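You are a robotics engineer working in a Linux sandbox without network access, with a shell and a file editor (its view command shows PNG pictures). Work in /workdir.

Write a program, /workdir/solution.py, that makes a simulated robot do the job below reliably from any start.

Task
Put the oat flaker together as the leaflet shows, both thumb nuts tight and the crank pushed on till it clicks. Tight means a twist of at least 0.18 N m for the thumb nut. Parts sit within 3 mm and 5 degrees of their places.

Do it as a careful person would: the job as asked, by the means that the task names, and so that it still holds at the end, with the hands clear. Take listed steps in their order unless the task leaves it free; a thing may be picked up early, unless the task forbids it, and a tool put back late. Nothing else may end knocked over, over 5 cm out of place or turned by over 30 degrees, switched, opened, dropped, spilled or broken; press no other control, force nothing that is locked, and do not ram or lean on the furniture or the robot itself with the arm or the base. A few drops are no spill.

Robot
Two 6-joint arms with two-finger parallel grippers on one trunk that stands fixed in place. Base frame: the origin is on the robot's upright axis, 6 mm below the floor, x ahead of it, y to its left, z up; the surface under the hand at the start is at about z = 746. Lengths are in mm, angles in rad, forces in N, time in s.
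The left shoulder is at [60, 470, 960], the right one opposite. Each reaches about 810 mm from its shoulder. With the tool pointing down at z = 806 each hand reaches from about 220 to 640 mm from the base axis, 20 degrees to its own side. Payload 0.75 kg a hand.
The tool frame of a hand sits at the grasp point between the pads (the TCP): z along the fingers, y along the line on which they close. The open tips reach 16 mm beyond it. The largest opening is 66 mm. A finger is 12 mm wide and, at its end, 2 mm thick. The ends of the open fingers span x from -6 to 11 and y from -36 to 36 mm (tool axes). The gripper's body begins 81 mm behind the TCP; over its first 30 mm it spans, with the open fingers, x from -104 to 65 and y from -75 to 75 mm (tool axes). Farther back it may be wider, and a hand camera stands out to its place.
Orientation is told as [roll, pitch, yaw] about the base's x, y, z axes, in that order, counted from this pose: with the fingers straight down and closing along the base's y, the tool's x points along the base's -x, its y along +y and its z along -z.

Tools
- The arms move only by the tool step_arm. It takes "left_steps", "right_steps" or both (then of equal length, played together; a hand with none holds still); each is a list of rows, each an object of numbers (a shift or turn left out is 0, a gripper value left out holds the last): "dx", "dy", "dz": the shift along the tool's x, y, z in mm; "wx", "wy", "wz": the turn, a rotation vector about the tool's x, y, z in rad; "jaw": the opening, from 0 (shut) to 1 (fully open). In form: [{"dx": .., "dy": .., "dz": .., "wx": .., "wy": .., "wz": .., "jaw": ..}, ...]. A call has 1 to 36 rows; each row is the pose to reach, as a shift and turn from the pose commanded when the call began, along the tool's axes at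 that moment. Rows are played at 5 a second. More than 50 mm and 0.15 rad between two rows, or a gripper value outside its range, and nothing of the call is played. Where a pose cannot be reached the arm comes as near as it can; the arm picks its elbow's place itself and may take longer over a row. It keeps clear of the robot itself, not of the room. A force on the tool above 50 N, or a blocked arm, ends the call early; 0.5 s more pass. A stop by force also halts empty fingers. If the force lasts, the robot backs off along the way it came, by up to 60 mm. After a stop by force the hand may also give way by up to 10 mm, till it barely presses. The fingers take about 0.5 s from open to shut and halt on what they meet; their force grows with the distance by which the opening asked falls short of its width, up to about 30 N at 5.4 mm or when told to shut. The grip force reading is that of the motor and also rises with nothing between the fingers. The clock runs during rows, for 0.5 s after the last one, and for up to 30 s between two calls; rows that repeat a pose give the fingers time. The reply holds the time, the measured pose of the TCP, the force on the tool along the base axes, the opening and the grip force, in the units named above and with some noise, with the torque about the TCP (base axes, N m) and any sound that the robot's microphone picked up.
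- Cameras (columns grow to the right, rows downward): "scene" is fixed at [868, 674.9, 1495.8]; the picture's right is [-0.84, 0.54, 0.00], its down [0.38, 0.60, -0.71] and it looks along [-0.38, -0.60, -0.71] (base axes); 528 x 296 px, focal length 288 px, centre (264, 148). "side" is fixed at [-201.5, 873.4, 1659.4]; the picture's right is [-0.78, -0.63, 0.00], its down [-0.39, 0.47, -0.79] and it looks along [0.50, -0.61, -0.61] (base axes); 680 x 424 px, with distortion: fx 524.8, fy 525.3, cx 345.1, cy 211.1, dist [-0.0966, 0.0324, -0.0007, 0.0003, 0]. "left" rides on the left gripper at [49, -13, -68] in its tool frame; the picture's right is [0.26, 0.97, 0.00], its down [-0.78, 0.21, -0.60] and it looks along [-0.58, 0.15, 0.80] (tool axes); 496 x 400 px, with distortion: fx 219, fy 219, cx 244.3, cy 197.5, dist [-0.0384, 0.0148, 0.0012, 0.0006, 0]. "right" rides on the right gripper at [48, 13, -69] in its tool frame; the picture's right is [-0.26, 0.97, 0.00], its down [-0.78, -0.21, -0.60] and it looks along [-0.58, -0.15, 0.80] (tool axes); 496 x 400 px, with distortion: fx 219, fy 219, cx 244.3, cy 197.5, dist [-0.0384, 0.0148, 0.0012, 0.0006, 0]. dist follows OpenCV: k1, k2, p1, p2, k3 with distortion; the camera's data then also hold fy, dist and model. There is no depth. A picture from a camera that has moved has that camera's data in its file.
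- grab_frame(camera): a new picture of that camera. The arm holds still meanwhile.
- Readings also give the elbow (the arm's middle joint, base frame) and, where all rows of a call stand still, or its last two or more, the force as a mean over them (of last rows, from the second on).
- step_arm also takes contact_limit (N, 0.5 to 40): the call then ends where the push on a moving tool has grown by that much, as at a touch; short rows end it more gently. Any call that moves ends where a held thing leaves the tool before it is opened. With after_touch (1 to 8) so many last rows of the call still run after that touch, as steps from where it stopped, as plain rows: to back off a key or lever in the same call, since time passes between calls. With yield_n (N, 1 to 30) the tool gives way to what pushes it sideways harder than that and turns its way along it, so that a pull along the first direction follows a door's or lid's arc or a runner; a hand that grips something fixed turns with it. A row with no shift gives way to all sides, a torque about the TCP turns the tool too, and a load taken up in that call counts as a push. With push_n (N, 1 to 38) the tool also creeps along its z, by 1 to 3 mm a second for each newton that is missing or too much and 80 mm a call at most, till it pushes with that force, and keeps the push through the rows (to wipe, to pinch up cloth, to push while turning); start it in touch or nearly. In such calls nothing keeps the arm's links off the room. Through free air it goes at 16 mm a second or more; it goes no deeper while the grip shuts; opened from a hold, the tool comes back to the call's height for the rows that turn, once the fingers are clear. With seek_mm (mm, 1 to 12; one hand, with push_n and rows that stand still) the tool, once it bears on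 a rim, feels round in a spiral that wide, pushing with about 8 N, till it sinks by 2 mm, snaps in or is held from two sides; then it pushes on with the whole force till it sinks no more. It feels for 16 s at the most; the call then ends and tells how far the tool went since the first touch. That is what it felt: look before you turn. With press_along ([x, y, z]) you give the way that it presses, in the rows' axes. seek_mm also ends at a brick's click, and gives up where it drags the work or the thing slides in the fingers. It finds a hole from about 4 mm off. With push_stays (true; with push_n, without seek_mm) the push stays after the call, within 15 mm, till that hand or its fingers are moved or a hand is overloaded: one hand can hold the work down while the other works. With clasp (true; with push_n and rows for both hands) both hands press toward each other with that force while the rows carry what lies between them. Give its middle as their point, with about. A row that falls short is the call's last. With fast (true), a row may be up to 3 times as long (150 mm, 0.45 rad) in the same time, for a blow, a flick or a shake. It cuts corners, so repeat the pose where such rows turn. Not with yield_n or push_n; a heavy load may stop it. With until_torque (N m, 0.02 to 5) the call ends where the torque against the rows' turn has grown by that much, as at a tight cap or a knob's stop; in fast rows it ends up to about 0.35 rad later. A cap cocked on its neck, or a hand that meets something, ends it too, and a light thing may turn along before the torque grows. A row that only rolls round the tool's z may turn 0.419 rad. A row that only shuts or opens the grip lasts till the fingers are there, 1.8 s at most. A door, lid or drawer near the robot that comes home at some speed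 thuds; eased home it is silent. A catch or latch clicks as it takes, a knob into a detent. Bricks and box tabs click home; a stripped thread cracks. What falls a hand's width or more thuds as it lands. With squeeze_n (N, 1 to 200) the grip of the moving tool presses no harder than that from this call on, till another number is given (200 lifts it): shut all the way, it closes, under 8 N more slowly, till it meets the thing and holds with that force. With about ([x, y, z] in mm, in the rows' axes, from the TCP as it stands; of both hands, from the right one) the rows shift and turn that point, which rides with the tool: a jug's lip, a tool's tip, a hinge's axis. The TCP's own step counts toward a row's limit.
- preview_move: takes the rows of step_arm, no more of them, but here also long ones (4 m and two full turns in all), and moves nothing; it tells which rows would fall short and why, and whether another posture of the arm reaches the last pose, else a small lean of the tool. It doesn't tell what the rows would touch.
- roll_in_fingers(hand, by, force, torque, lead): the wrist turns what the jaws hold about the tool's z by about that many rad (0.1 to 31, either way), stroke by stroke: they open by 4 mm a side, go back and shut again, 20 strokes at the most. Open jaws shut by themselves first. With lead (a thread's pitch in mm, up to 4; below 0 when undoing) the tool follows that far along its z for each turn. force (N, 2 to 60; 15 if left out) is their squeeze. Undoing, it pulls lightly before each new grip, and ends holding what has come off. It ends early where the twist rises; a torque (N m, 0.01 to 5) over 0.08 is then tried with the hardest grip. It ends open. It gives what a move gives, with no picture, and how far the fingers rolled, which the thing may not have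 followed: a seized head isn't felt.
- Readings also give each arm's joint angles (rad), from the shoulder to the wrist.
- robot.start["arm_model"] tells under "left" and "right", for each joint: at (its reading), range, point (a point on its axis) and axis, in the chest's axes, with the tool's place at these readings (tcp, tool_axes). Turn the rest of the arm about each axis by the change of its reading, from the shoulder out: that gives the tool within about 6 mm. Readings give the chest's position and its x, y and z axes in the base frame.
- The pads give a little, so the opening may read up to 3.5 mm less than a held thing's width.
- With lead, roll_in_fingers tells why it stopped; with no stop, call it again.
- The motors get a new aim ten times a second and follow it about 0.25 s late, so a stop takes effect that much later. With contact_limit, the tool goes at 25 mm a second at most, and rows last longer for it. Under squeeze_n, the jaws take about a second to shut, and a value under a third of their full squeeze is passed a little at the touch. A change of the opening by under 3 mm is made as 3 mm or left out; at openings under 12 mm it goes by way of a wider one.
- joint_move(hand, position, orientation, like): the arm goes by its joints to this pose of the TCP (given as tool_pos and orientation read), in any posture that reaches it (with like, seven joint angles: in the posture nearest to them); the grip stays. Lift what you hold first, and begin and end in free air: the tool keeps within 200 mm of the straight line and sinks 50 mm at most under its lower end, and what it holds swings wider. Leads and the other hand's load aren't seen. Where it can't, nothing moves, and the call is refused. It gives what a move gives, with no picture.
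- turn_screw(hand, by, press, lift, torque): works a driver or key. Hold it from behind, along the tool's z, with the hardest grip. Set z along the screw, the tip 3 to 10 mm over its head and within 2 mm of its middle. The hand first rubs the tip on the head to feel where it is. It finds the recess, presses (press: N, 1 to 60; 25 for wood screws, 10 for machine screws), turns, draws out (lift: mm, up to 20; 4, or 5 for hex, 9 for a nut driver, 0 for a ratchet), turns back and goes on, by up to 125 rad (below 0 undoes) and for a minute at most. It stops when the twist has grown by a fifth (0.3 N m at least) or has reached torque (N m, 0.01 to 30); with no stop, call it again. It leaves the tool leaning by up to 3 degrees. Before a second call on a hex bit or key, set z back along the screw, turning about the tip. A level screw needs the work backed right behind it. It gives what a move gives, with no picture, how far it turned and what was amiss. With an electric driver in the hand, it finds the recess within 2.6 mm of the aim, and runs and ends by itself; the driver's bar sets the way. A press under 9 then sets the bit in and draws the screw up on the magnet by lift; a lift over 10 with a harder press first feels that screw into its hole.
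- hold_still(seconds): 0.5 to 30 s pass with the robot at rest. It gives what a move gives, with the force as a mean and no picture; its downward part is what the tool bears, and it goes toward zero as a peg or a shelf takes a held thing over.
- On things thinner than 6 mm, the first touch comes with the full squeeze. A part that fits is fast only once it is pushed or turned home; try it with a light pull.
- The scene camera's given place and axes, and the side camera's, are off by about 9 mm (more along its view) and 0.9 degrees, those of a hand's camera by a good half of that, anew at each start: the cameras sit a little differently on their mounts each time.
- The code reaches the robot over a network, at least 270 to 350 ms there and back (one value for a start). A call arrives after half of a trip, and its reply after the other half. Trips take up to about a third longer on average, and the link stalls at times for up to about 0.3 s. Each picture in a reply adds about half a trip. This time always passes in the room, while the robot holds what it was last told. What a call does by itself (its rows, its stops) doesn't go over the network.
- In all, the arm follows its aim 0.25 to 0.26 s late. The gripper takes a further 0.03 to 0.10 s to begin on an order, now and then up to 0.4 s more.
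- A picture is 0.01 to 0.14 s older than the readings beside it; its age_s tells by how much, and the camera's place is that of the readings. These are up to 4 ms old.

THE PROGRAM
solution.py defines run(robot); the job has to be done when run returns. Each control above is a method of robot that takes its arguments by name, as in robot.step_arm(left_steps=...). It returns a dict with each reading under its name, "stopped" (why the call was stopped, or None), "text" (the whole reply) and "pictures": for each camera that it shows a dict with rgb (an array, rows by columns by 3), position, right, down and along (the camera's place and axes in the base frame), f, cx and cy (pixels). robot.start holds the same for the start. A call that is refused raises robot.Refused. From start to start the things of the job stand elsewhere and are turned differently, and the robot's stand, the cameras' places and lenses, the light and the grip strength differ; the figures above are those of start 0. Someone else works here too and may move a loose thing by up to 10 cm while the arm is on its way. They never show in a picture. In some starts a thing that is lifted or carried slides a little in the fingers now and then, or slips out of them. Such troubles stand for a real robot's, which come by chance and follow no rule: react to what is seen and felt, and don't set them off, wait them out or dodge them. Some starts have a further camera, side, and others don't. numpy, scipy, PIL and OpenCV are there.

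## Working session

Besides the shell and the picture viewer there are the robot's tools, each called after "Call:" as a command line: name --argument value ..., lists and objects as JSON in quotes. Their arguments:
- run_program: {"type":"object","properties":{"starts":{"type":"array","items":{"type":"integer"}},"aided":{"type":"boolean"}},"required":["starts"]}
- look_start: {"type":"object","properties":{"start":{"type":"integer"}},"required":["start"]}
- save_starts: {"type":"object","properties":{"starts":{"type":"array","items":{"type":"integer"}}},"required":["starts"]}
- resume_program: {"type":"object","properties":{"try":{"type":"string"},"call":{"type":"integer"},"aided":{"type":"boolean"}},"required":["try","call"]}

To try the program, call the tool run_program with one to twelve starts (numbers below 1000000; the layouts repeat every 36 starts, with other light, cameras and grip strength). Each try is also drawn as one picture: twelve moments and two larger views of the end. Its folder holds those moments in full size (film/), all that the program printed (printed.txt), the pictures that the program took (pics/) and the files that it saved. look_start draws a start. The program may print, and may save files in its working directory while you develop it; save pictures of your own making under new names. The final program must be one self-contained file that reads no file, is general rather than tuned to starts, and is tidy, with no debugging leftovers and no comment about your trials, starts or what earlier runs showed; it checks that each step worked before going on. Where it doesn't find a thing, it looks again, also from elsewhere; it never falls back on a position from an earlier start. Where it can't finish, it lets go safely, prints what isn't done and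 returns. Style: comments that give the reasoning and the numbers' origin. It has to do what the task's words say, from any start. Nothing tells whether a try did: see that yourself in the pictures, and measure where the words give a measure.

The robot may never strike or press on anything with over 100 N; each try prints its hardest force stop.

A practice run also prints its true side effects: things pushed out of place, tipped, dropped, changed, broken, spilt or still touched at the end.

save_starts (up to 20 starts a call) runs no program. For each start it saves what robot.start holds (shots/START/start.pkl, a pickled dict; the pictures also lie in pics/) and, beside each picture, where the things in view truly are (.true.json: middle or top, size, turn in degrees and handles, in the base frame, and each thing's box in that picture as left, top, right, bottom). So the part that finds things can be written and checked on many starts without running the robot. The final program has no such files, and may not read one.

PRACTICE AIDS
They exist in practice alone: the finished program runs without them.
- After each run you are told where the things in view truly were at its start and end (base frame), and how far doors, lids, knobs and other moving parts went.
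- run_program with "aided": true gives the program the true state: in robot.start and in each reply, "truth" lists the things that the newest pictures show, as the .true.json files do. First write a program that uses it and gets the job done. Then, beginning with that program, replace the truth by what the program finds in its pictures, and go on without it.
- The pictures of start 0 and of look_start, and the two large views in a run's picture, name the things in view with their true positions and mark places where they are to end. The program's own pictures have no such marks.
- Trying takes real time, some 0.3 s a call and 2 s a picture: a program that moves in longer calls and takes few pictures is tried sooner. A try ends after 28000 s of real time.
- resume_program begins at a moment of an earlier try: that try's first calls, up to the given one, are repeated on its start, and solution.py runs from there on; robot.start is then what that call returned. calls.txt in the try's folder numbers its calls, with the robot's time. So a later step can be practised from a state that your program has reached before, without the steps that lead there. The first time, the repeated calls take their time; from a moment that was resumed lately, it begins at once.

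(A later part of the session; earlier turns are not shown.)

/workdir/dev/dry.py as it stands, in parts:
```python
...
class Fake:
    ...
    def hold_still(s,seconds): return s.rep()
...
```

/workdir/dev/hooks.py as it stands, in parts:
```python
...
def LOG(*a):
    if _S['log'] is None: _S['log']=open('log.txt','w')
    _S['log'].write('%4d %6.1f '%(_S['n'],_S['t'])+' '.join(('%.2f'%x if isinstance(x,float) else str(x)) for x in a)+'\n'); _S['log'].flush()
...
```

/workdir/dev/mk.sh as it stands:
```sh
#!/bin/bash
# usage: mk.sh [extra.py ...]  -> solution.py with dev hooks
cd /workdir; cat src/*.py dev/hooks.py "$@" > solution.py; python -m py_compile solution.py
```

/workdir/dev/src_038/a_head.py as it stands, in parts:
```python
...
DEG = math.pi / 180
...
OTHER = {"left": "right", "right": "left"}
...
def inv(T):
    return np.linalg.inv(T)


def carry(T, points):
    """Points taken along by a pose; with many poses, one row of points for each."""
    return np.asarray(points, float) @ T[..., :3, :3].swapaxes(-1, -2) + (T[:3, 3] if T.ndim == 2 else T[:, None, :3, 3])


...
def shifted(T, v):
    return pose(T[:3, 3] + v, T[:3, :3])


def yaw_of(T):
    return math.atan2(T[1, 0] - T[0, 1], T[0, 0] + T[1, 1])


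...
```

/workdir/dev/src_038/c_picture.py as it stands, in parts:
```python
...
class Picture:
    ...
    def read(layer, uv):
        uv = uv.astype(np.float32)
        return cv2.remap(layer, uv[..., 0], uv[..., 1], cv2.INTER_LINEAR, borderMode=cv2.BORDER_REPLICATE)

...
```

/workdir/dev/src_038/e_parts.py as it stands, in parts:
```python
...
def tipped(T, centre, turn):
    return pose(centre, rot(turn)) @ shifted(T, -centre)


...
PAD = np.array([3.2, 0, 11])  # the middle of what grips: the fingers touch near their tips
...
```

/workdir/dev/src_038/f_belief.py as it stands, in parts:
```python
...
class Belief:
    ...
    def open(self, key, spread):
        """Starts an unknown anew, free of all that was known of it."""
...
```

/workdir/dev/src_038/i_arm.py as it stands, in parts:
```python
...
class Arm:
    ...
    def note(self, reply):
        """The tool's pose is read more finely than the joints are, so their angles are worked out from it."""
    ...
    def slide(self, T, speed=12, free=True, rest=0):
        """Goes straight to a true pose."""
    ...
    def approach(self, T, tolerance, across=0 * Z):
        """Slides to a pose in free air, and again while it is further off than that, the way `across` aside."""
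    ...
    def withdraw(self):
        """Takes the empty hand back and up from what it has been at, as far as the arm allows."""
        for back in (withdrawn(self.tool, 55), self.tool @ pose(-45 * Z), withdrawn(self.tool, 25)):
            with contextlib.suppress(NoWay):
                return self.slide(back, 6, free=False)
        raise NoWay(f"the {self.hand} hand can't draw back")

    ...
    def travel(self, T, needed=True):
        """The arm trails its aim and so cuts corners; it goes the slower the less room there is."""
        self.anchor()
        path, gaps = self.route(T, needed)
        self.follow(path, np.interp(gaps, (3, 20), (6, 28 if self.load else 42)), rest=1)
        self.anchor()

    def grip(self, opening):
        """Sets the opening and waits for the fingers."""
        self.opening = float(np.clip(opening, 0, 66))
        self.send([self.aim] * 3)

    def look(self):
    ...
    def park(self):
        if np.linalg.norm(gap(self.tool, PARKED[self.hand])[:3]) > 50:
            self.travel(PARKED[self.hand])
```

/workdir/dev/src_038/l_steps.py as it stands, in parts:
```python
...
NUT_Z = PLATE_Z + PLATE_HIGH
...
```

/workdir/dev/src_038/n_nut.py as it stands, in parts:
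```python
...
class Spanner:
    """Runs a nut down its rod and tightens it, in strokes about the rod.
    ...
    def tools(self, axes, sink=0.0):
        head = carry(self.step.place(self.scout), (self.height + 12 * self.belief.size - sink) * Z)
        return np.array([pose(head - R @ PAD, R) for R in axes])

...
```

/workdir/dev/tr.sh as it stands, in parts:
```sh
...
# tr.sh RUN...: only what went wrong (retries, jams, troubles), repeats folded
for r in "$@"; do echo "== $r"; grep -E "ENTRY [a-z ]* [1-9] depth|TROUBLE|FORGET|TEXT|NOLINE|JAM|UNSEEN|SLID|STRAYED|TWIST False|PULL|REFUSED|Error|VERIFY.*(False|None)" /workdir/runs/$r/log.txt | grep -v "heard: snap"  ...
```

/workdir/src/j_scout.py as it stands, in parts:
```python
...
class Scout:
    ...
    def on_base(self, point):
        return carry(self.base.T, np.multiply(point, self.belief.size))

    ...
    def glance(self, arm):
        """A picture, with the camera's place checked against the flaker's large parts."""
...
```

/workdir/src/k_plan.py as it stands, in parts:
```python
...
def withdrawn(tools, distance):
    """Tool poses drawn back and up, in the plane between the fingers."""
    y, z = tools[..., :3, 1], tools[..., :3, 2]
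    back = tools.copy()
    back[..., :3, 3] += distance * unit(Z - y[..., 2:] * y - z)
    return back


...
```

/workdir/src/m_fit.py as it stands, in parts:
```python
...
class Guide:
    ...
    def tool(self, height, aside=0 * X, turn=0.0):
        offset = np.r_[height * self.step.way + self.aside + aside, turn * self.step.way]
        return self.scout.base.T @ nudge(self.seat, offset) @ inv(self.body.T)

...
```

```bash
cd /workdir; cat > dev/nutyaw.py <<'EOF'
import re,sys,glob
import numpy as np
for d in sys.argv[1:]:
    L=open('/workdir/runs/%s/log.txt'%d).read().split('\n'); out=[]; side=None; cur=[]
    for i,l in enumerate(L):
        m=re.search(r'CHECKPOINT attempt (\w+) nut',l)
        if m: side=m[1]
        m=re.search(r'STROKE turns (\S+) twist (\S+) friction \S+ (\d+)',l)
        if m: cur.append(('F' if m[3]=='200' else 'l')+m[2].replace('0.','.'))
        if ' PIC ' in l and side:
            ts=[re.search(r'TRUTH thumb nut \[(\S+), (\S+), (\S+)\] yaw (\S+)',x) for x in L[i+1:i+3]]
            ts=[[float(v) for v in t.groups()] for t in ts if t]; ts=[t for t in ts if t[2]>860]
            if ts: t=sorted(ts,key=lambda t:t[1])[-1 if side=='left' else 0]; cur.append('<%d>'%t[3])
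        if 'TWIST' in l:
            k=min([j for j,c in enumerate(cur) if c[0]=='F']); print(d[4:],side,'tilt',l.split()[6],' '.join(cur[max(0,k-7):k+14])); cur=[]
EOF
python dev/nutyaw.py $(cd runs; ls -d 038_start*)
```

```text
start37 left tilt 22.50 l-.04 l.05 l.21 l.19 <-178> l.16 <-178> F.22 <172> F.51 <164> F.70 <157> F.67 <153>
start37 right tilt 37.50 l-.15 l-.00 l.09 l.11 <96> l.09 <96> F.29 <86> F.51 <82> F.25 <81> F.29 <77> F.48 <70> F.49 <64> F.58 <64>
start40 left tilt 7.50 l.00 l.07 <-15> l.08 l.15 l.18 <-16> F.09 <-16> F.20 <-23> F.35 <-29> F.31 <-33> F.19 <-34> F.26 <-34> F.32 <-34>
start40 right tilt 0.00 l.04 l.03 l.08 <169> l.02 l.10 <169> F.29 <160> F.44 <153> F.22 <153> F.11 <153>
start41 left tilt 30.00 l.10 l.01 l.14 l.10 <119> l.12 <119> F.25 <109> F.40 <101> F.29 <98> F.18 <98> F.14 <98> F.39 <97> F.24 <97>
start41 right tilt 7.50 l.05 l.07 l.13 <-152> l.09 l.11 <-152> F.36 <-161> F.49 <-169> F.25 <-169> F.19 <-170>
start43 left tilt 7.50 l-.01 l.03 l.13 <23> l.16 l.15 <22> F.25 <20> F.46 <13> F.54 <6> F.40 <5>
start43 right tilt 30.00 l-.02 <-76> l.04 l.13 l.13 l.10 <-134> F.16 <-140> F.27 <-141> F.29 <-148> F.48 <-154> F.25 <-154> F.13 <-154> F.46 <-155>
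start45 left tilt 22.50 <159> l-.05 l.07 l.09 l.09 l.08 <55> F.21 <50> F.35 <42> F.39 <35> F.28 <34> F.07 <34> F.39 <34> F.27 <34>
start45 right tilt 30.00 l-.04 l-.05 <-22> l.09 l.13 l.13 <-45> F.12 <-45> F.20 <-52> F.29 <-60> F.29 <-63> F.10 <-63> F.18 <-63> F.16 <-64>
start47 left tilt 7.50 l-.02 l.03 l.10 l.08 <134> l.11 <134> F.05 <134> F.22 <134> F.21 <134> F.06 <134> F.28 <134> F.27 <134> F.13 <134>
start47 right tilt 30.00 <-91> l.01 l.05 l.12 l.10 l.16 <-129> F.10 <-129> F.27 <-138> F.29 <-143> F.24 <-144> F.08 <-144> F.23 <-144> F.17 <-144>
start48 left tilt 7.50 l.00 l-.02 l.09 <-150> l.25 l.26 <169> F.39 <160> F.54 <153> F.51 <153> F.63 <148>
start48 right tilt 37.50 l-.18 l-.17 <36> l.10 l.17 l.26 <-15> F.32 <-23> F.29 <-24> F.39 <-32> F.48 <-39> F.81 <-46>
start49 left tilt 22.50 l-.06 l.07 l.20 l.09 <176> l.14 <175> F.34 <166> F.46 <158> F.67 <151> F.42 <151>
start49 right tilt 0.00 l.04 l.03 l.11 <-93> l.24 l.22 <-107> F.45 <-116> F.36 <-119> F.46 <-120> F.58 <-127>
start51 left tilt 30.00 l.07 <-30> l-.03 l.06 l.04 l.05 <-30> F.05 <-37> F.32 <-44> F.18 <-47> F.10 <-47> F.27 <-47> F.25 <-49> F.10 <-49>
start51 right tilt 0.00 l.08 l.07 l.11 l.14 <-39> l.11 <-39> F.20 <-43> F.34 <-51> F.32 <-56> F.13 <-56>
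start53 left tilt 0.00 l.07 l.06 l.10 l.10 <30> l.10 <30> F.29 <25> F.41 <17> F.31 <14> F.21 <14>
start53 right tilt 37.50 l.09 l.02 <77> l.12 l.09 l.08 <76> F-.00 <75> F.32 <68> F.26 <61> F.14 <59> F-.01 <59> F.27 <59> F.13 <58>
start55 left tilt 30.00 l-.05 l-.10 <4> l.10 l.28 l.26 <-36> F.27 <-44> F.38 <-51> F.48 <-58> F.62 <-64>
start55 right tilt 30.00 <26> l.11 l.08 l.10 l.13 l.15 <23> F.22 <17> F.31 <9> F.38 <7> F.32 <7> F.26 <7> F.27 <7> F.31 <6>
start57 left tilt 37.50 l.06 l.05 <-83> l.18 l.22 l.12 <-85> F.27 <-94> F.33 <-103> F.44 <-111> F.66 <-117>
start57 right tilt 37.50 <33> l-.12 l-.14 l.22 l.11 l.21 <-81> F.17 <-90> F.33 <-93> F.05 <-96> F.46 <-104> F.55 <-110> F.49 <-115> F.40 <-115>
```

```bash
cd /workdir; awk '$1>=455 && $1<=492' runs/038_start47/log.txt | grep -E "STROKE|move|TEXT" | sed -E 's/^ *([0-9]+) +[0-9.]+ +/\1 /; s/ +/ /g' | cut -c1-130 | grep -B1 STROKE | grep -v "^--"; sed -n 467,474p runs/038_start47/calls.txt | cut -c1-200
cat > dev/x7.py <<'EOF'
RESUME='/workdir/runs/038_start47/cp/0507.pkl'
def resumed(job):
    step=[s for s in job.steps if s.name=='left nut'][0]; _S['kind']='nut'
    sp=Spanner(job.fitter,step); arm=sp.arm
    job.arms[OTHER[arm.hand]].park(); arm.opening=sp.width+12
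    arm.travel(withdrawn(sp.tools(sp.axes)[sp.middle],30)); job.scout.glance(arm); arm.slide(sp.tools(sp.axes)[sp.middle],6)
    job.scout.glance(arm)
    T0=sp.tools(sp.axes)[sp.middle]; c=carry(T0,PAD)
    arm.slide(tipped(T0,c,11*DEG*Z),3); arm.grip(0)
    for a in (16,21,31,41,31,21,16,11,7,3,-1,-5,-9,-13,-17,-13,-9,-5,-1,3,7,11,16,21):
        r=arm.slide(tipped(T0,c,a*DEG*Z),12,free=False,rest=1)
        LOG('UNDO',a,'yaw %.1f'%((yaw_of(arm.tool@inv(T0)))/DEG),'torque %.3f'%(-(r[arm.hand+'_moment']@arm.tool[:3,2])/math.cos(sp.tilt)),'w',arm.width,r[arm.hand+'_grasp_force'])
        arm.look()
    arm.grip(40); arm.withdraw()
EOF
dev/mk.sh dev/x7.py
```

```text
455 move left v20 to [479.3 87.1 914.3] err [ 1. 0.9 -0.1] [ 0.1 -0. 0.1] w 23.4 F [-15.1, 11.9, -0.1]
455 STROKE turns 6.33 twist -0.02 friction 0.07 12
457 move left v20 to [479.1 87.4 914.5] err [0.8 1.2 0.1] [0.2 0.1 0.1] w 24.1 F [-13.5, 11.5, -0.6]
457 STROKE turns 6.44 twist 0.03 friction 0.09 12
459 move left v20 to [479.2 87.2 914. ] err [ 0.9 1. -0.4] [0.2 0. 0.4] w 23.4 F [-13.5, 11.7, -0.1]
459 STROKE turns 6.56 twist 0.10 friction 0.15 12
461 move left v20 to [479.1 87.3 914.7] err [0.8 1.1 0.3] [ 0. -0.2 0.3] w 23.4 F [-13.3, 11.1, 0.6]
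461 STROKE turns 6.67 twist 0.08 friction 0.09 12
465 move left v20 to [479.3 86.8 914.5] err [1.1 0.8 0.1] [0. 0.1 0.2] w 23.4 F [-13.8, 12.4, -0.7]
465 STROKE turns 6.78 twist 0.11 friction 0.06 12
469 move left v20 to [479.3 87.4 915. ] err [-0.1 0.8 0.6] [-0. 0. 0.2] w 23.4 F [-13.5, 11.7, 0.4]
469 STROKE turns 6.81 twist 0.05 friction 0.11 200
473 move left v20 to [479.4 87. 913.1] err [ 0.3 0.2 -1.3] [0.2 0.2 0.4] w 23.1 F [-15.1, 12.1, -0.4]
473 STROKE turns 6.83 twist 0.22 friction -0.00 200
478 move left v20 to [480.1 87.6 913.9] err [ 0.5 -0.2 -0.5] [-0.1 -0. 0.4] w 23.4 F [15.1, -15.3, 0.1]
478 STROKE turns 6.86 twist 0.21 friction 0.08 200
482 move left v20 to [479.5 87.9 914.6] err [0.3 0.5 0.2] [ 0.2 -0.1 0.2] w 23.4 F [0.1, -0.1, 0.9]
482 STROKE turns 6.89 twist 0.06 friction -0.03 200
486 move left v20 to [479.6 86.9 914.9] err [ 0.1 -0.2 0.5] [-0.1 0. 0.3] w 23.1 F [-13.6, 12.1, 0.8]
486 STROKE turns 6.92 twist 0.28 friction -0.13 200
490 move left v20 to [481.6 86.1 915.4] err [1.7 0.7 0.9] [-0. -0.1 0.6] w 23.4 F [3.7, -4.5, 1.4]
490 STROKE turns 6.94 twist 0.27 friction 0.08 200
467 1215.8 s grab_frame
468 1217.4 s step_arm
469 1219.6 s step_arm
470 1221.5 s step_arm
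471 1221.8 s grab_frame
472 1223.3 s step_arm
473 1225.5 s step_arm
474 1228.5 s step_arm
```

Call:
resume_program --try "038_start47" --call 507 --aided true

```text
start 47: the program ran to its end; ended at 1344 s after 56 calls; force stops 0; side effects: none; picture: runs/040_start47/film.png
truly, at the start (base frame, mm): flaker side middle [487.0, 441.0, 808.0], turned -81.0 degrees; bearing block middle [516.0, 321.0, 763.0], turned -81.0 degrees; bearing clamp middle [441.0, 311.0, 762.0], turned -157.0 degrees; flaker side middle [496.0, 385.0, 808.0], turned -81.0 degrees; bearing block middle [321.0, 159.0, 759.0], turned 114.0 degrees; bearing clamp middle [394.0, 233.0, 762.0], turned 46.0 degrees; flake cup middle [379.0, 414.0, 779.0], turned -81.0 degrees; top plate middle [316.0, 269.0, 761.0], turned -81.0 degrees; flaker brush middle [387.0, 350.0, 809.0], turned -81.0 degrees; short roller middle [394.0, -251.0, 775.0], turned -173.0 degrees; long roller middle [466.0, -253.0, 775.0], turned -173.0 degrees; hopper middle [588.0, -202.0, 795.0], turned -83.0 degrees; hopper lid middle [573.0, -353.0, 772.0], turned -179.0 degrees; thumb nut middle [221.0, 408.0, 758.0], turned 177.0 degrees; thumb nut middle [265.0, 470.0, 758.0], turned -84.0 degrees; crank middle [439.0, -379.0, 764.0], turned 7.0 degrees
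truly, at the end (base frame, mm): flaker side middle [473.0, 87.0, 821.0], turned 99.0 degrees; bearing block middle [489.0, -18.0, 856.0], turned 99.0 degrees; bearing clamp middle [473.0, 87.0, 873.0], turned 99.0 degrees; flaker side middle [490.0, -19.0, 821.0], turned 99.0 degrees; bearing block middle [472.0, 87.0, 856.0], turned 99.0 degrees; bearing clamp middle [490.0, -18.0, 873.0], turned -81.0 degrees; flake cup middle [482.0, 35.0, 791.0], turned -26.0 degrees; top plate middle [481.0, 34.0, 887.0], turned 99.0 degrees; flaker brush middle [386.0, 350.0, 809.0], turned -81.0 degrees; short roller middle [497.0, 39.0, 860.0], turned 9.0 degrees; long roller middle [467.0, 20.0, 860.0], turned 9.0 degrees; hopper middle [588.0, -202.0, 795.0], turned -83.0 degrees; hopper lid middle [574.0, -353.0, 772.0], turned -179.0 degrees; thumb nut middle [221.0, 408.0, 758.0], turned 177.0 degrees; thumb nut middle [472.0, 87.0, 903.0], turned 172.0 degrees; crank middle [439.0, -379.0, 764.0], turned 7.0 degrees
```

```bash
cd /workdir; grep -E "UNDO|TRUTH" runs/040_start47/log.txt | grep -v "221.0" | cut -c13-90 | sed -E 's/ *TRUTH thumb nut \[.*\] yaw (\S+).*/nut \1/' | awk '/UNDO/{printf "%s ",$0;next}1'
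```

```text
nut 134.00
nut 134.00
UNDO 16 yaw 15.6 torque -0.177 w 23.10 30.20 nut 138.00
UNDO 21 yaw 20.9 torque -0.102 w 23.10 30.10 nut 143.00
UNDO 31 yaw 30.8 torque -0.091 w 23.10 30.00 nut 153.00
UNDO 41 yaw 41.0 torque -0.164 w 23.10 29.90 nut 163.00
UNDO 31 yaw 31.0 torque 0.135 w 23.10 29.80 nut 153.00
UNDO 21 yaw 21.4 torque 0.146 w 23.10 30.20 nut 144.00
UNDO 16 yaw 16.3 torque 0.194 w 23.10 29.90 nut 139.00
UNDO 11 yaw 11.2 torque 0.194 w 23.10 30.00 nut 134.00
UNDO 7 yaw 7.7 torque 0.386 w 23.10 30.00 nut 134.00
UNDO 3 yaw 3.5 torque 0.342 w 23.40 29.90 nut 134.00
UNDO -1 yaw -0.8 torque 0.331 w 23.40 30.10 nut 134.00
UNDO -5 yaw -4.7 torque 0.232 w 23.40 30.40 nut 134.00
UNDO -9 yaw -8.9 torque 0.149 w 23.40 29.60 nut 134.00
UNDO -13 yaw -12.8 torque 0.119 w 23.40 29.80 nut 134.00
UNDO -17 yaw -16.7 torque 0.214 w 23.10 29.90 nut 134.00
UNDO -13 yaw -13.2 torque -0.166 w 23.10 30.00 nut 137.00
UNDO -9 yaw -9.1 torque -0.135 w 23.10 29.00 nut 142.00
UNDO -5 yaw -5.3 torque -0.095 w 23.10 29.60 nut 145.00
UNDO -1 yaw -1.0 torque -0.145 w 23.10 30.40 nut 149.00
UNDO 3 yaw 2.7 torque -0.119 w 23.10 30.10 nut 153.00
UNDO 7 yaw 6.9 torque -0.100 w 23.10 29.20 nut 158.00
UNDO 11 yaw 10.9 torque -0.125 w 23.10 30.70 nut 162.00
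UNDO 16 yaw 16.1 torque -0.102 w 23.10 30.00 nut 167.00
UNDO 21 yaw 20.9 torque -0.097 w 23.10 30.50 nut 172.00
```

```bash
cd /workdir; python dev/nutyaw.py $(cd runs; ls -d 03[357]_start*) 2>&1 | cut -c1-150
```

```text
start0 left tilt 30.00 l-.06 l.08 <-5> l.09 l.11 l.11 <-14> F.28 <-23> F.37 <-31> F.42 <-31> F.39 <-32> F.47 <-32>
start0 right tilt 37.50 l.01 <-30> l-.00 l.04 l.06 l.08 <-30> F.33 <-40> F.32 <-45> F.38 <-45> F.39 <-46>
start14 left tilt 0.00 l.09 <-141> l-.00 l.14 l.17 l.10 <-142> F.48 <-151> F.46 <-153> F.48 <-153> F.45 <-154>
start14 right tilt 0.00 l.08 l.05 l.11 <-30> l.26 l.21 <-52> F.41 <-61> F.50 <-70> F.48 <-71> F.48 <-71>
start2 left tilt 0.00 l-.01 l.13 l-.04 <11> l-.05 l.08 <10> F.19 <2> F.34 <-5> F.35 <-5> F.34 <-6>
start20 left tilt 0.00 l-.01 l.03 l.13 l.14 <23> l.10 <23> F.10 <22> F.07 <20> F.13 <19> F.15 <18> F.23 <16> F.16 <14> F.20 <14>
start20 right tilt 30.00 l.09 l.05 l.10 <-5> l.10 l.13 <-6> F.21 <-12> F.22 <-13> F.15 <-13> F.14 <-13> F.18 <-13> F.13 <-13> F.15 <-13>
start22 left tilt 0.00 <-25> l-.02 l.06 l.15 l.13 l.10 <-26> F.36 <-35> F.42 <-41> F.51 <-41> F.43 <-41>
start22 right tilt 0.00 l.03 l.06 l.10 l.08 <45> l.15 <44> F.28 <38> F.25 <38> F.29 <37> F.23 <37>
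start28 left tilt 15.00 l.10 l.03 <-60> l.05 l.05 l.04 <-61> F.22 <-68> F.22 <-68> F.26 <-68> F.13 <-68> F.20 <-68> F.19 <-69> F.19 <-69>
start28 right tilt 22.50 l.06 l.05 <-120> l.05 l-.01 l.07 <-120> F.25 <-129> F.27 <-130> F.24 <-130> F.14 <-130> F.13 <-130> F.21 <-130> F.22 <-130>
start29 left tilt 7.50 l-.01 l.06 <-57> l.17 l.24 l.26 <-102> F.44 <-110> F.49 <-118> F.65 <-123> F.62 <-123>
start29 right tilt 0.00 l.01 <33> l-.03 l.21 l.25 l.15 <-52> F.41 <-61> F.65 <-69> F.60 <-70> F.62 <-70>
start3 left tilt 30.00 l.02 l.04 <-53> l-.02 l.02 l-.08 <-54> F.17 <-61> F.25 <-68> F.37 <-68> F.24 <-69>
start3 right tilt 0.00 l-.15 l.06 l-.07 <-32> l.04 l-.07 <-33> F.23 <-42> F.31 <-46> F.27 <-47> F.28 <-47>
start11 left tilt 7.50 <34> l.05 l.07 l.09 l.10 l.10 <33> F.36 <24> F.39 <17> F.41 <13> F.28 <12>
start11 right tilt 30.00 l-.09 l-.03 l.13 l.13 <-10> l.12 <-11> F.10 <-13> F.29 <-20> F.30 <-28> F.36 <-33> F.26 <-33> F.09 <-33> F.49 <-34>
start12 left tilt 7.50 l.08 l.04 l.11 <17> l.14 l.12 <12> F.31 <4> F.21 <3> F.14 <3> F.38 <-1>
start15 left tilt 37.50 <-70> l.00 l-.00 l.04 l.08 l.07 <-71> F-.06 <-71> F.32 <-75> F.17 <-83> F.17 <-84> F-.10 <-85> F.24 <-85> F.11 <-85>
start15 right tilt 0.00 l.07 l.06 l.10 l.09 <-42> l.10 <-42> F.18 <-44> F.31 <-51> F.34 <-58> F.20 <-58>
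start17 left tilt 0.00 l.04 l.07 l.14 l.17 <51> l.16 <51> F.20 <46> F.31 <44> F.49 <36> F.46 <32>
start17 right tilt 37.50 l-.10 <96> l-.13 l.10 l.08 l.11 <42> F.16 <38> F.11 <35> F.28 <28> F.40 <21> F.31 <18> F.12 <18> F.36 <18>
start19 left tilt 30.00 l-.03 <47> l.01 l.10 l.11 l.10 <-23> F.18 <-32> F.18 <-34> F.14 <-35> F.25 <-39> F.43 <-46> F.22 <-46> F.06 <-46>
start19 right tilt 15.00 <31> l.02 l.06 l.01 l-.00 l.05 <31> F.24 <21> F.48 <12> F.11 <12> F.08 <12>
start21 left tilt 30.00 l-.04 l.00 <-43> l.08 l.10 l.15 <-70> F.26 <-78> F.21 <-78> F.24 <-84> F.42 <-91> F.46 <-96> F.15 <-96> F.25 <-96>
start21 right tilt 37.50 l-.10 l-.10 l.19 l.27 <-77> l.10 <-77> F.03 <-81> F.22 <-86> F.28 <-93> F.64 <-99> F.30 <-99> F.12 <-99> F.38 <-100>
start5 left tilt 30.00 l-.14 l.01 <-140> l.20 l.22 l.19 <-158> F.26 <-165> F.41 <-174> F.64 <-180> F.58 <175>
start5 right tilt 7.50 l.08 l.05 l.09 l.23 <113> l.22 <112> F.46 <104> F.58 <97> F.71 <90> F.67 <86>
start7 left tilt 7.50 l-.04 l.02 l.16 <84> l.18 l.14 <83> F.27 <80> F.34 <73> F.48 <66> F.37 <63>
start7 right tilt 22.50 l.10 l.08 <-148> l.11 l.10 l.15 <-148> F.23 <-157> F.44 <-166> F.36 <-166> F.18 <-166> F.48 <-167>
start9 left tilt 22.50 <-141> l.05 l.07 l.15 l.16 l.19 <105> F.14 <100> F.27 <99> F.35 <92> F.51 <85> F.25 <83> F.17 <83> F.36 <83>
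start9 right tilt 15.00 <62> l-.01 l.05 l.04 l.04 l.01 <62> F.25 <52> F.41 <46> F.22 <46> F.23 <46>
start16 left tilt 37.50 l-.13 l-.07 l.13 <-106> l.16 l.15 <-108> F.29 <-118> F.29 <-123> F.34 <-123> F.43 <-131> F.14 <-140>
start16 right tilt 7.50 l.04 l.03 l.18 l.16 <25> l.15 <25> F.38 <16> F.51 <7> F.56 <-1>
start18 left tilt 22.50 <-84> l.01 l.02 l-.08 l.03 l-.01 <-85> F.14 <-95> F.20 <-96> F.03 <-96> F.38 <-97> F.37 <-103>
start18 right tilt 15.00 l.03 l.04 <-27> l.03 l.08 l.02 <-27> F.26 <-37> F.31 <-44> F.19 <-44> F.14 <-44> F.34 <-45>
start23 left tilt 30.00 <26> l.07 l.01 l.06 l.06 l.09 <25> F.14 <23> F.15 <16> F.25 <9> F.13 <9> F.08 <9> F.33 <8> F.05 <8>
start23 right tilt 0.00 l.00 l.07 l.06 <-55> l.08 l.07 <-55> F.21 <-63> F.11 <-63> F.20 <-63> F.35 <-69> F.21 <-70> F.02 <-70> F.32 <-70>
start24 left tilt 0.00 l.04 <174> l.07 l.15 l.19 l.13 <103> F.32 <95> F.16 <95> F.36 <91> F.49 <85>
start24 right tilt 0.00 l.18 l.08 l.14 l.12 <-103> l.15 <-103> F.31 <-110> F.39 <-116> F.41 <-121> F.28 <-122>
start25 left tilt 37.50 <-90> l-.10 l-.11 l.24 l.20 l.21 <103> F.34 <93> F.44 <92> F.42 <84> F.69 <78>
start25 right tilt 15.00 l-.03 l.03 l.29 <59> l.16 l.12 <54> F.44 <45> F.62 <37> F.47 <36> F.54 <36>
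start26 left tilt 30.00 l.08 l.04 l.09 <-6> l.17 l.13 <-7> F.25 <-11> F.29 <-18> F.44 <-25> F.23 <-25> F.03 <-25> F.39 <-25> F.27 <-25>
start27 left tilt 7.50 <172> l.03 l.10 l.07 l.07 l.11 <171> F.16 <169> F.29 <161> F.30 <154> F.19 <154> F.01 <154> F.37 <154>
start27 right tilt 0.00 l.08 l.05 l.07 <50> l.09 l.02 <50> F.29 <43> F.32 <35> F.25 <34> F.10 <34> F.37 <34>
start30 left tilt 30.00 l-.08 l.01 l.12 l.18 <138> l.18 <137> F.16 <129> F-.03 <129> F.21 <125> F.27 <119> F.32 <116>
start30 right tilt 37.50 l-.10 l.07 l.09 l.11 <-106> l.17 <-108> F.09 <-109> F.25 <-115> F.25 <-121> F.38 <-128> F.31 <-128> F.18 <-128> F.40 <-129>
start31 left tilt 7.50 l.04 l.05 l.04 l.05 <119> l-.05 <119> F.24 <110> F.29 <105> F.14 <105> F.15 <105> F.31 <105> F.11 <105> F.14 <105>
start31 right tilt 0.00 l.01 l-.03 l-.02 <145> l-.04 l-.02 <145> F.30 <135> F.26 <131> F.13 <131> F.31 <131> F.33 <127> F.18 <127> F.13 <127>
start35 left tilt 37.50 <79> l.05 l.05 l.06 l.02 l.07 <77> F.04 <77> F.13 <70> F.21 <63> F.11 <62> F-.04 <62> F.29 <62> F.29 <61>
start35 right tilt 7.50 l.07 l.08 <-43> l.09 l.11 l.09 <-44> F.14 <-44> F.31 <-52> F.35 <-59> F.24 <-61> F.10 <-61> F.27 <-61> F.18 <-62>
```

```bash
cd /workdir; cat > dev/x7.py <<'EOF'
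RESUME='/workdir/runs/038_start47/cp/0507.pkl'
def resumed(job):
    step=[s for s in job.steps if s.name=='left nut'][0]; _S['kind']='nut'
    sp=Spanner(job.fitter,step); arm=sp.arm
    job.arms[OTHER[arm.hand]].park(); arm.opening=sp.width+12
    arm.travel(withdrawn(sp.tools(sp.axes)[sp.middle],30)); job.scout.glance(arm); arm.slide(sp.tools(sp.axes)[sp.middle],6)
    job.scout.glance(arm); LOG('AXES',len(sp.axes))
    T0=sp.tools(sp.axes)[sp.middle]; c=carry(T0,PAD)
    arm.slide(tipped(T0,c,11*DEG*Z),3); arm.grip(0)
    for a in (31,51,71,91,71,51,41,36,31,27,24,21,18,16,14,12.5,11,10,9,8,7,6,8,9,10,11,12,13,15,18,21,26):
        arm.slide(tipped(T0,c,a*DEG*Z),12,free=False,rest=1); r=arm.note(arm.robot.hold_still(seconds=.6))
        LOG('UNDO',a,'yaw %.1f'%((yaw_of(arm.tool@inv(T0)))/DEG),'torque %.3f'%(-(r[arm.hand+'_moment']@arm.tool[:3,2])/math.cos(sp.tilt)),'lag %.3f'%(10.4*(arm.aim-job.belief.q[arm.hand])[5]),'w',arm.width)
        arm.look()
    arm.grip(40); arm.withdraw()
EOF
dev/mk.sh dev/x7.py
```

```text
(no output)
```

Call:
resume_program --try "038_start47" --call 507 --aided true

```text
start 47: the program ran to its end; ended at 1405 s after 104 calls; force stops 0; side effects: none; picture: runs/041_start47/film.png
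truly, at the start (base frame, mm): flaker side middle [487.0, 441.0, 808.0], turned -81.0 degrees; bearing block middle [516.0, 321.0, 763.0], turned -81.0 degrees; bearing clamp middle [441.0, 311.0, 762.0], turned -157.0 degrees; flaker side middle [496.0, 385.0, 808.0], turned -81.0 degrees; bearing block middle [321.0, 159.0, 759.0], turned 114.0 degrees; bearing clamp middle [394.0, 233.0, 762.0], turned 46.0 degrees; flake cup middle [379.0, 414.0, 779.0], turned -81.0 degrees; top plate middle [316.0, 269.0, 761.0], turned -81.0 degrees; flaker brush middle [387.0, 350.0, 809.0], turned -81.0 degrees; short roller middle [394.0, -251.0, 775.0], turned -173.0 degrees; long roller middle [466.0, -253.0, 775.0], turned -173.0 degrees; hopper middle [588.0, -202.0, 795.0], turned -83.0 degrees; hopper lid middle [573.0, -353.0, 772.0], turned -179.0 degrees; thumb nut middle [221.0, 408.0, 758.0], turned 177.0 degrees; thumb nut middle [265.0, 470.0, 758.0], turned -84.0 degrees; crank middle [439.0, -379.0, 764.0], turned 7.0 degrees
truly, at the end (base frame, mm): flaker side middle [474.0, 86.0, 821.0], turned 99.0 degrees; bearing block middle [490.0, -19.0, 856.0], turned 99.0 degrees; bearing clamp middle [474.0, 86.0, 873.0], turned 99.0 degrees; flaker side middle [490.0, -19.0, 821.0], turned 99.0 degrees; bearing block middle [474.0, 87.0, 856.0], turned 99.0 degrees; bearing clamp middle [490.0, -18.0, 873.0], turned -81.0 degrees; flake cup middle [483.0, 34.0, 791.0], turned -26.0 degrees; top plate middle [482.0, 33.0, 887.0], turned 98.0 degrees; flaker brush middle [386.0, 350.0, 809.0], turned -81.0 degrees; short roller middle [498.0, 39.0, 860.0], turned 9.0 degrees; long roller middle [467.0, 20.0, 860.0], turned 9.0 degrees; hopper middle [588.0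, -202.0, 795.0], turned -83.0 degrees; hopper lid middle [574.0, -353.0, 772.0], turned -179.0 degrees; thumb nut middle [221.0, 408.0, 758.0], turned 177.0 degrees; thumb nut middle [473.0, 86.0, 903.0], turned 149.0 degrees; crank middle [439.0, -379.0, 764.0], turned 7.0 degrees
```

```bash
cd /workdir; grep -E "UNDO|TRUTH|AXES" runs/041_start47/log.txt | grep -v "221.0" | cut -c13-90 | sed -E 's/ *TRUTH thumb nut \[.*\] yaw (\S+).*/nut \1/' | awk '/UNDO/{printf "%s ",$0;next}1'
```

```text
nut 134.00
nut 134.00
AXES 25
UNDO 31 yaw 30.8 torque -0.078 lag -0.103 w 23.10 nut 153.00
UNDO 51 yaw 51.2 torque -0.092 lag -0.026 w 23.10 nut 173.00
UNDO 71 yaw 70.9 torque -0.081 lag -0.072 w 23.10 nut -167.00
UNDO 91 yaw 90.8 torque -0.093 lag -0.076 w 23.10 nut -147.00
UNDO 71 yaw 70.9 torque -0.011 lag 0.015 w 23.10 nut -167.00
UNDO 51 yaw 51.2 torque 0.166 lag 0.098 w 23.10 nut 173.00
UNDO 41 yaw 41.0 torque 0.021 lag 0.029 w 23.10 nut 163.00
UNDO 36 yaw 36.3 torque 0.103 lag 0.098 w 23.10 nut 158.00
UNDO 31 yaw 31.2 torque 0.111 lag 0.090 w 23.10 nut 154.00
UNDO 27 yaw 27.3 torque 0.130 lag 0.113 w 23.10 nut 150.00
UNDO 24 yaw 24.3 torque 0.124 lag 0.117 w 23.10 nut 147.00
UNDO 21 yaw 21.0 torque 0.141 lag 0.062 w 23.10 nut 144.00
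UNDO 18 yaw 18.2 torque 0.154 lag 0.082 w 23.10 nut 141.00
UNDO 16 yaw 16.2 torque 0.080 lag 0.090 w 23.10 nut 139.00
UNDO 14 yaw 14.2 torque 0.125 lag 0.090 w 23.10 nut 137.00
UNDO 12.50 yaw 12.5 torque 0.111 lag 0.051 w 23.10 nut 135.00
UNDO 11 yaw 11.2 torque 0.156 lag 0.089 w 23.10 nut 134.00
UNDO 10 yaw 10.2 torque 0.320 lag 0.095 w 23.10 nut 134.00
UNDO 9 yaw 9.6 torque 0.333 lag 0.158 w 23.10 nut 134.00
UNDO 8 yaw 8.6 torque 0.366 lag 0.176 w 23.10 nut 134.00
UNDO 7 yaw 7.5 torque 0.415 lag 0.116 w 23.10 nut 134.00
UNDO 6 yaw 6.6 torque 0.401 lag 0.134 w 23.10 nut 134.00
UNDO 8 yaw 8.1 torque -0.068 lag -0.048 w 23.10 nut 134.00
UNDO 9 yaw 9.1 torque -0.090 lag -0.035 w 23.10 nut 134.00
UNDO 10 yaw 10.1 torque -0.119 lag -0.041 w 23.10 nut 135.00
UNDO 11 yaw 11.1 torque -0.069 lag -0.041 w 23.10 nut 135.00
UNDO 12 yaw 12.1 torque -0.063 lag -0.036 w 23.10 nut 136.00
UNDO 13 yaw 12.9 torque -0.067 lag -0.075 w 23.10 nut 137.00
UNDO 15 yaw 14.9 torque -0.088 lag -0.075 w 23.10 nut 139.00
UNDO 18 yaw 17.8 torque -0.052 lag -0.078 w 23.10 nut 141.00
UNDO 21 yaw 21.1 torque -0.041 lag -0.037 w 23.10 nut 145.00
UNDO 26 yaw 25.8 torque -0.124 lag -0.107 w 23.10 nut 149.00
```

```bash
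cd /workdir; awk '$1>=725 && $1<=732' runs/038_start47/log.txt | grep TRUTH | tail -2; cat > dev/x7.py <<'EOF'
RESUME='/workdir/runs/038_start47/cp/0732.pkl'
def resumed(job):
    step=[s for s in job.steps if s.name=='right nut'][0]; _S['kind']='nut'
    sp=Spanner(job.fitter,step); arm=sp.arm
    job.arms[OTHER[arm.hand]].park(); arm.opening=sp.width+12
    arm.travel(withdrawn(sp.tools(sp.axes)[sp.middle],30)); job.scout.glance(arm); arm.slide(sp.tools(sp.axes)[sp.middle],6)
    job.scout.glance(arm); LOG('AXES',len(sp.axes))
    T0=sp.tools(sp.axes)[sp.middle]; c=carry(T0,PAD)
    arm.approach(T0,1); arm.grip(0)
    for a in (2,4,6,9,12,15,18,22,26,30,36,44,60,44,36,32,28,24,20,16,12,8,4,0,-4):
        arm.slide(tipped(T0,c,a*DEG*Z),12,free=False,rest=1); r=arm.note(arm.robot.hold_still(seconds=.6))
        LOG('UNDO',a,'yaw %.1f'%((yaw_of(arm.tool@inv(T0)))/DEG),'torque %.3f'%(-(r[arm.hand+'_moment']@arm.tool[:3,2])/math.cos(sp.tilt)),'w',arm.width)
        arm.look()
    arm.grip(40); arm.withdraw()
EOF
dev/mk.sh dev/x7.py
```

```text
 732 1911.3   TRUTH thumb nut [494.0, -22.0, 902.0] yaw -155.00 tilt 0 [894.0, 911.0]
 732 1911.3   TRUTH thumb nut [475.0, 83.0, 903.0] yaw 136.00 tilt 0 [894.0, 911.0]
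```

Call:
resume_program --try "038_start47" --call 732 --aided true

```text
start 47: the program ran to its end; ended at 2011 s after 83 calls; force stops 0; side effects: none; picture: runs/042_start47/film.png
truly, at the start (base frame, mm): flaker side middle [487.0, 441.0, 808.0], turned -81.0 degrees; bearing block middle [516.0, 321.0, 763.0], turned -81.0 degrees; bearing clamp middle [441.0, 311.0, 762.0], turned -157.0 degrees; flaker side middle [496.0, 385.0, 808.0], turned -81.0 degrees; bearing block middle [321.0, 159.0, 759.0], turned 114.0 degrees; bearing clamp middle [394.0, 233.0, 762.0], turned 46.0 degrees; flake cup middle [379.0, 414.0, 779.0], turned -81.0 degrees; top plate middle [316.0, 269.0, 761.0], turned -81.0 degrees; flaker brush middle [387.0, 350.0, 809.0], turned -81.0 degrees; short roller middle [394.0, -251.0, 775.0], turned -173.0 degrees; long roller middle [466.0, -253.0, 775.0], turned -173.0 degrees; hopper middle [588.0, -202.0, 795.0], turned -83.0 degrees; hopper lid middle [573.0, -353.0, 772.0], turned -179.0 degrees; thumb nut middle [221.0, 408.0, 758.0], turned 177.0 degrees; thumb nut middle [265.0, 470.0, 758.0], turned -84.0 degrees; crank middle [439.0, -379.0, 764.0], turned 7.0 degrees
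truly, at the end (base frame, mm): flaker side middle [475.0, 82.0, 821.0], turned 100.0 degrees; bearing block middle [494.0, -23.0, 856.0], turned 100.0 degrees; bearing clamp middle [475.0, 82.0, 873.0], turned 100.0 degrees; flaker side middle [494.0, -23.0, 821.0], turned 100.0 degrees; bearing block middle [475.0, 83.0, 856.0], turned 100.0 degrees; bearing clamp middle [494.0, -22.0, 873.0], turned -80.0 degrees; flake cup middle [485.0, 31.0, 791.0], turned -25.0 degrees; top plate middle [484.0, 29.0, 887.0], turned 100.0 degrees; flaker brush middle [387.0, 349.0, 809.0], turned -81.0 degrees; short roller middle [500.0, 36.0, 860.0], turned 10.0 degrees; long roller middle [470.0, 16.0, 860.0], turned 10.0 degrees; hopper middle [588.0, -202.0, 795.0], turned -83.0 degrees; hopper lid middle [574.0, -353.0, 772.0], turned -179.0 degrees; thumb nut middle [494.0, -22.0, 902.0], turned -144.0 degrees; thumb nut middle [475.0, 82.0, 903.0], turned 136.0 degrees; crank middle [439.0, -379.0, 764.0], turned 7.0 degrees
```

```bash
cd /workdir; grep -E "UNDO|TRUTH thumb nut .4[0-9.]*, -|AXES" runs/042_start47/log.txt | cut -c13-90 | sed -E 's/ *TRUTH thumb nut \[.*\] yaw (\S+).*/nut \1/' | awk '/UNDO/{printf "%s ",$0;next}1'
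```

```text
nut -155.00
nut -155.00
AXES 11
UNDO 2 yaw 1.8 torque -0.199 w 23.10 nut -153.00
UNDO 4 yaw 3.8 torque -0.110 w 23.40 nut -152.00
UNDO 6 yaw 5.9 torque -0.199 w 23.40 nut -151.00
UNDO 9 yaw 8.7 torque -0.195 w 23.40 nut -151.00
UNDO 12 yaw 11.9 torque -0.178 w 23.40 nut -151.00
UNDO 15 yaw 14.9 torque -0.152 w 23.40 nut -150.00
UNDO 18 yaw 18.3 torque -0.068 w 23.40 nut -150.00
UNDO 22 yaw 22.1 torque -0.061 w 23.40 nut -150.00
UNDO 26 yaw 26.0 torque -0.011 w 23.10 nut -150.00
UNDO 30 yaw 29.9 torque -0.173 w 23.10 nut -149.00
UNDO 36 yaw 35.9 torque -0.181 w 23.10 nut -144.00
UNDO 44 yaw 43.4 torque -0.229 w 23.10 nut -138.00
UNDO 60 yaw 59.7 torque -0.263 w 23.10 nut -122.00
UNDO 44 yaw 44.6 torque 0.266 w 23.10 nut -134.00
UNDO 36 yaw 36.8 torque 0.306 w 23.10 nut -140.00
UNDO 32 yaw 32.9 torque 0.357 w 23.10 nut -142.00
UNDO 28 yaw 28.3 torque 0.215 w 23.40 nut -143.00
UNDO 24 yaw 24.5 torque 0.305 w 23.40 nut -143.00
UNDO 20 yaw 20.6 torque 0.179 w 23.40 nut -143.00
UNDO 16 yaw 16.5 torque 0.151 w 23.40 nut -143.00
UNDO 12 yaw 12.1 torque 0.054 w 23.10 nut -143.00
UNDO 8 yaw 8.3 torque 0.212 w 23.10 nut -143.00
UNDO 4 yaw 4.6 torque 0.263 w 23.10 nut -144.00
UNDO 0 yaw 0.6 torque 0.327 w 23.40 nut -144.00
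UNDO -4 yaw -3.5 torque 0.169 w 23.40 nut -144.00
```

```bash
cd /workdir; cat > dev/nuttot.py <<'EOF'
import re,sys,glob
import numpy as np
rows=[]
for d in sys.argv[1:]:
    txt=open('/workdir/runs/%s/log.txt'%d).read(); L=txt.split('\n'); side=None; k=re.findall(r' size (\S+)',txt)
    prev=None; tot=0; turns=0; pt=0; F=False; zs=[]; tw=[]
    for i,l in enumerate(L):
        m=re.search(r'CHECKPOINT attempt (\w+) nut',l)
        if m: side=m[1]
        m=re.search(r'STROKE turns (\S+) twist (\S+) friction \S+ (\d+)',l)
        if m:
            turns=float(m[1])
            if m[3]=='200':
                tw.append(float(m[2]))
                if not F: F=True; light=tot
        if ' PIC ' in l and side:
            ts=[re.search(r'TRUTH thumb nut \[(\S+), (\S+), (\S+)\] yaw (\S+) tilt \S+ \[(\S+), (\S+)\]',x) for x in L[i+1:i+3]]
            ts=[[float(v) for v in t.groups()] for t in ts if t]; ts=[t for t in ts if t[2]>860]
            if ts:
                t=sorted(ts,key=lambda t:t[1])[-1 if side=='left' else 0]; z=(t[2]+t[4]+t[5])/3
                if turns==0: z0=z
                elif prev is not None:
                    cmd=(turns-pt)*360; dd=(prev-t[3]+25)%360-25
                    dd+=360*np.floor((cmd*1.03+25-dd)/360); tot+=dd; zs.append(int(dd-cmd))
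                prev=t[3]; pt=turns
        if 'TWIST' in l:
            print(d,side[0],'k',k[-1],'light %d total %d'%(light,tot),'dz %.1f'%(z0-z),'peak',max(tw),[x for x in zs if abs(x)>15]); prev=None; tot=turns=pt=0; F=False; zs=[]; tw=[]
EOF
python dev/nuttot.py $(cd runs; ls -d 03[78]_start*) | sort -k4,4 -s
```

```text
037_start16 l k 0.92 light 2593 total 2625 dz 6.7 peak 0.43 [-77]
037_start16 r k 0.92 light 1654 total 1680 dz 0.3 peak 0.56 [-262, -320, -40, -241, -87, -29, -39]
038_start51 l k 0.92 light 2037 total 2057 dz 5.3 peak 0.32 [-123, -200, -197, -200, -158]
038_start51 r k 0.92 light 2038 total 2055 dz 5.3 peak 0.34 [-19, -183, -200, -197, -200, -39]
038_start57 l k 0.93 light 2610 total 2642 dz 6.7 peak 0.66 [23, -30, -198, -116]
038_start57 r k 0.93 light 2612 total 2648 dz 6.7 peak 0.67 [17, -83]
037_start23 l k 0.94 light 2558 total 2575 dz 6.7 peak 0.33 [-177, -196]
037_start23 r k 0.94 light 2500 total 2515 dz 6.7 peak 0.35 [-39, -87, -201, -79]
037_start30 l k 0.95 light 1885 total 1906 dz 5.0 peak 0.32 [-40, -38]
037_start30 r k 0.95 light 1889 total 1915 dz 5.0 peak 0.4 [-77, -41, -158, -201, -197, -201, -39]
038_start47 l k 0.95 light 2127 total 2127 dz 5.7 peak 0.3 [-85, -141, -62, -39]
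038_start47 r k 0.95 light 2178 total 2204 dz 6.0 peak 0.32 [-17, -163, -198, -201, -39]
038_start48 l k 0.95 light 2695 total 2716 dz 7.0 peak 0.63 [-41]
038_start48 r k 0.95 light 2645 total 2676 dz 7.0 peak 0.81 [-67]
038_start45 l k 0.96 light 2224 total 2246 dz 6.0 peak 0.39 [-94]
038_start45 r k 0.96 light 2225 total 2246 dz 6.0 peak 0.41 [-95, -82, -197, -201]
037_start25 l k 0.97 light 1804 total 1829 dz 5.0 peak 0.69 [-74]
037_start25 r k 0.97 light 1803 total 1821 dz 5.0 peak 0.62 [-74]
037_start35 l k 0.97 light 2552 total 2568 dz 7.0 peak 0.29 [-33, -26, -91, -195]
037_start35 r k 0.97 light 2552 total 2570 dz 7.0 peak 0.35 [-20, -19, -20, -92, -117]
038_start37 l k 0.97 light 2127 total 2156 dz 5.7 peak 0.7 [-69, -39]
038_start37 r k 0.97 light 2129 total 2162 dz 5.7 peak 0.61 [-60, -39]
038_start43 l k 0.97 light 2191 total 2208 dz 6.0 peak 0.54 [-78]
038_start43 r k 0.97 light 2192 total 2213 dz 6.0 peak 0.48 [-100]
038_start55 l k 0.97 light 2256 total 2284 dz 6.0 peak 0.62 [-78]
038_start55 r k 0.97 light 2260 total 2277 dz 6.0 peak 0.41 [-182, -194]
037_start27 l k 0.98 light 2638 total 2655 dz 7.7 peak 0.37 [-19, -20, -34, -196]
037_start27 r k 0.98 light 2640 total 2656 dz 7.3 peak 0.37 [-31, -161, -79]
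037_start31 l k 0.98 light 2272 total 2287 dz 6.0 peak 0.34 [-24, -165, -197, -200, -39]
037_start31 r k 0.98 light 2272 total 2291 dz 6.0 peak 0.38 [-149, -197, -201, -79]
038_start40 l k 0.98 light 2202 total 2220 dz 6.0 peak 0.35 [-37, -117]
038_start40 r k 0.98 light 2204 total 2220 dz 6.0 peak 0.44 [-45, -28, -164, -197, -200, -79]
038_start41 l k 0.98 light 2009 total 2032 dz 6.0 peak 0.41 [-178, -39]
038_start41 r k 0.98 light 2010 total 2028 dz 6.0 peak 0.49 [-46, -200, -79]
037_start18 l k 0.99 light 2459 total 2477 dz 7.0 peak 0.38 [-69, -200, -196]
037_start18 r k 0.99 light 2457 total 2475 dz 7.0 peak 0.34 [-153, -201, -118]
037_start24 l k 0.99 light 2503 total 2521 dz 6.7 peak 0.49 [-87]
037_start24 r k 0.99 light 2491 total 2510 dz 6.7 peak 0.41 [-157, -39]
037_start26 l k 0.99 light 2062 total 2081 dz 5.0 peak 0.44 [-20, -40, -29, -200, -196, -78]
038_start49 l k 0.99 light 2460 total 2484 dz 7.0 peak 0.67 [-69, -38]
038_start49 r k 0.99 light 2457 total 2477 dz 7.0 peak 0.58 [-65]
038_start53 l k 0.99 light 1779 total 1795 dz 5.0 peak 0.41 [-18, -43, -201, -196, -39]
038_start53 r k 0.99 light 1800 total 1820 dz 5.0 peak 0.32 [-161, -200, -117, -82, -198, -201, -39]
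```

```bash
cd /workdir; cat > dev/x7.py <<'EOF'
RESUME='/workdir/runs/038_start47/cp/0732.pkl'
def resumed(job):
    step=[s for s in job.steps if s.name=='left nut'][0]; _S['kind']='nut'
    sp=Spanner(job.fitter,step); arm=sp.arm
    job.arms[OTHER[arm.hand]].park(); arm.opening=sp.width+12
    arm.travel(withdrawn(sp.tools(sp.axes)[sp.middle],30)); job.scout.glance(arm); arm.slide(sp.tools(sp.axes)[sp.middle],6)
    job.scout.glance(arm); LOG('AXES',len(sp.axes))
    T0=sp.tools(sp.axes)[sp.middle]; c=carry(T0,PAD)
    arm.slide(tipped(T0,c,13*DEG*Z),3); arm.grip(0)
    def go(a,d=0*X,look=True):
        r=arm.slide(shifted(tipped(T0,c,a*DEG*Z),d),12,free=False,rest=2)
        if look:
            LOG('UNDO',a,d,'torque %.3f'%(-(r[arm.hand+'_moment']@arm.tool[:3,2])/math.cos(sp.tilt)),'w',arm.width); arm.look()
    go(8); go(30); go(13)
    # pulled up
    go(30,4*Z); go(12,4*Z); go(4,4*Z)
    # pushed down
    go(30,-10*Z); go(12,-10*Z); go(0,-10*Z)
    go(40)
    for d in (5*X,-5*X,5*Y,-5*Y): go(40,d,False)
    go(40); go(10); go(-5)
    arm.grip(40); arm.withdraw()
    # press the plate
    arm.opening=0; P=shifted(T0,job.scout.on_base((0,30,NUT_Z))-carry(T0,(3,0,16)))
    arm.slide(shifted(P,40*Z)); arm.slide(shifted(P,5*Z),6)
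    with contextlib.suppress(Trouble): arm.slide(shifted(P,-20*Z),6,free=False)
    arm.slide(shifted(P,40*Z),6,free=False); arm.opening=40
    arm.slide(withdrawn(T0,30)); arm.slide(tipped(T0,c,13*DEG*Z),3); arm.grip(0)
    go(30); go(13); go(8); go(3); go(30)
    arm.grip(40); arm.withdraw()
EOF
dev/mk.sh dev/x7.py
```

```text
(no output)
```

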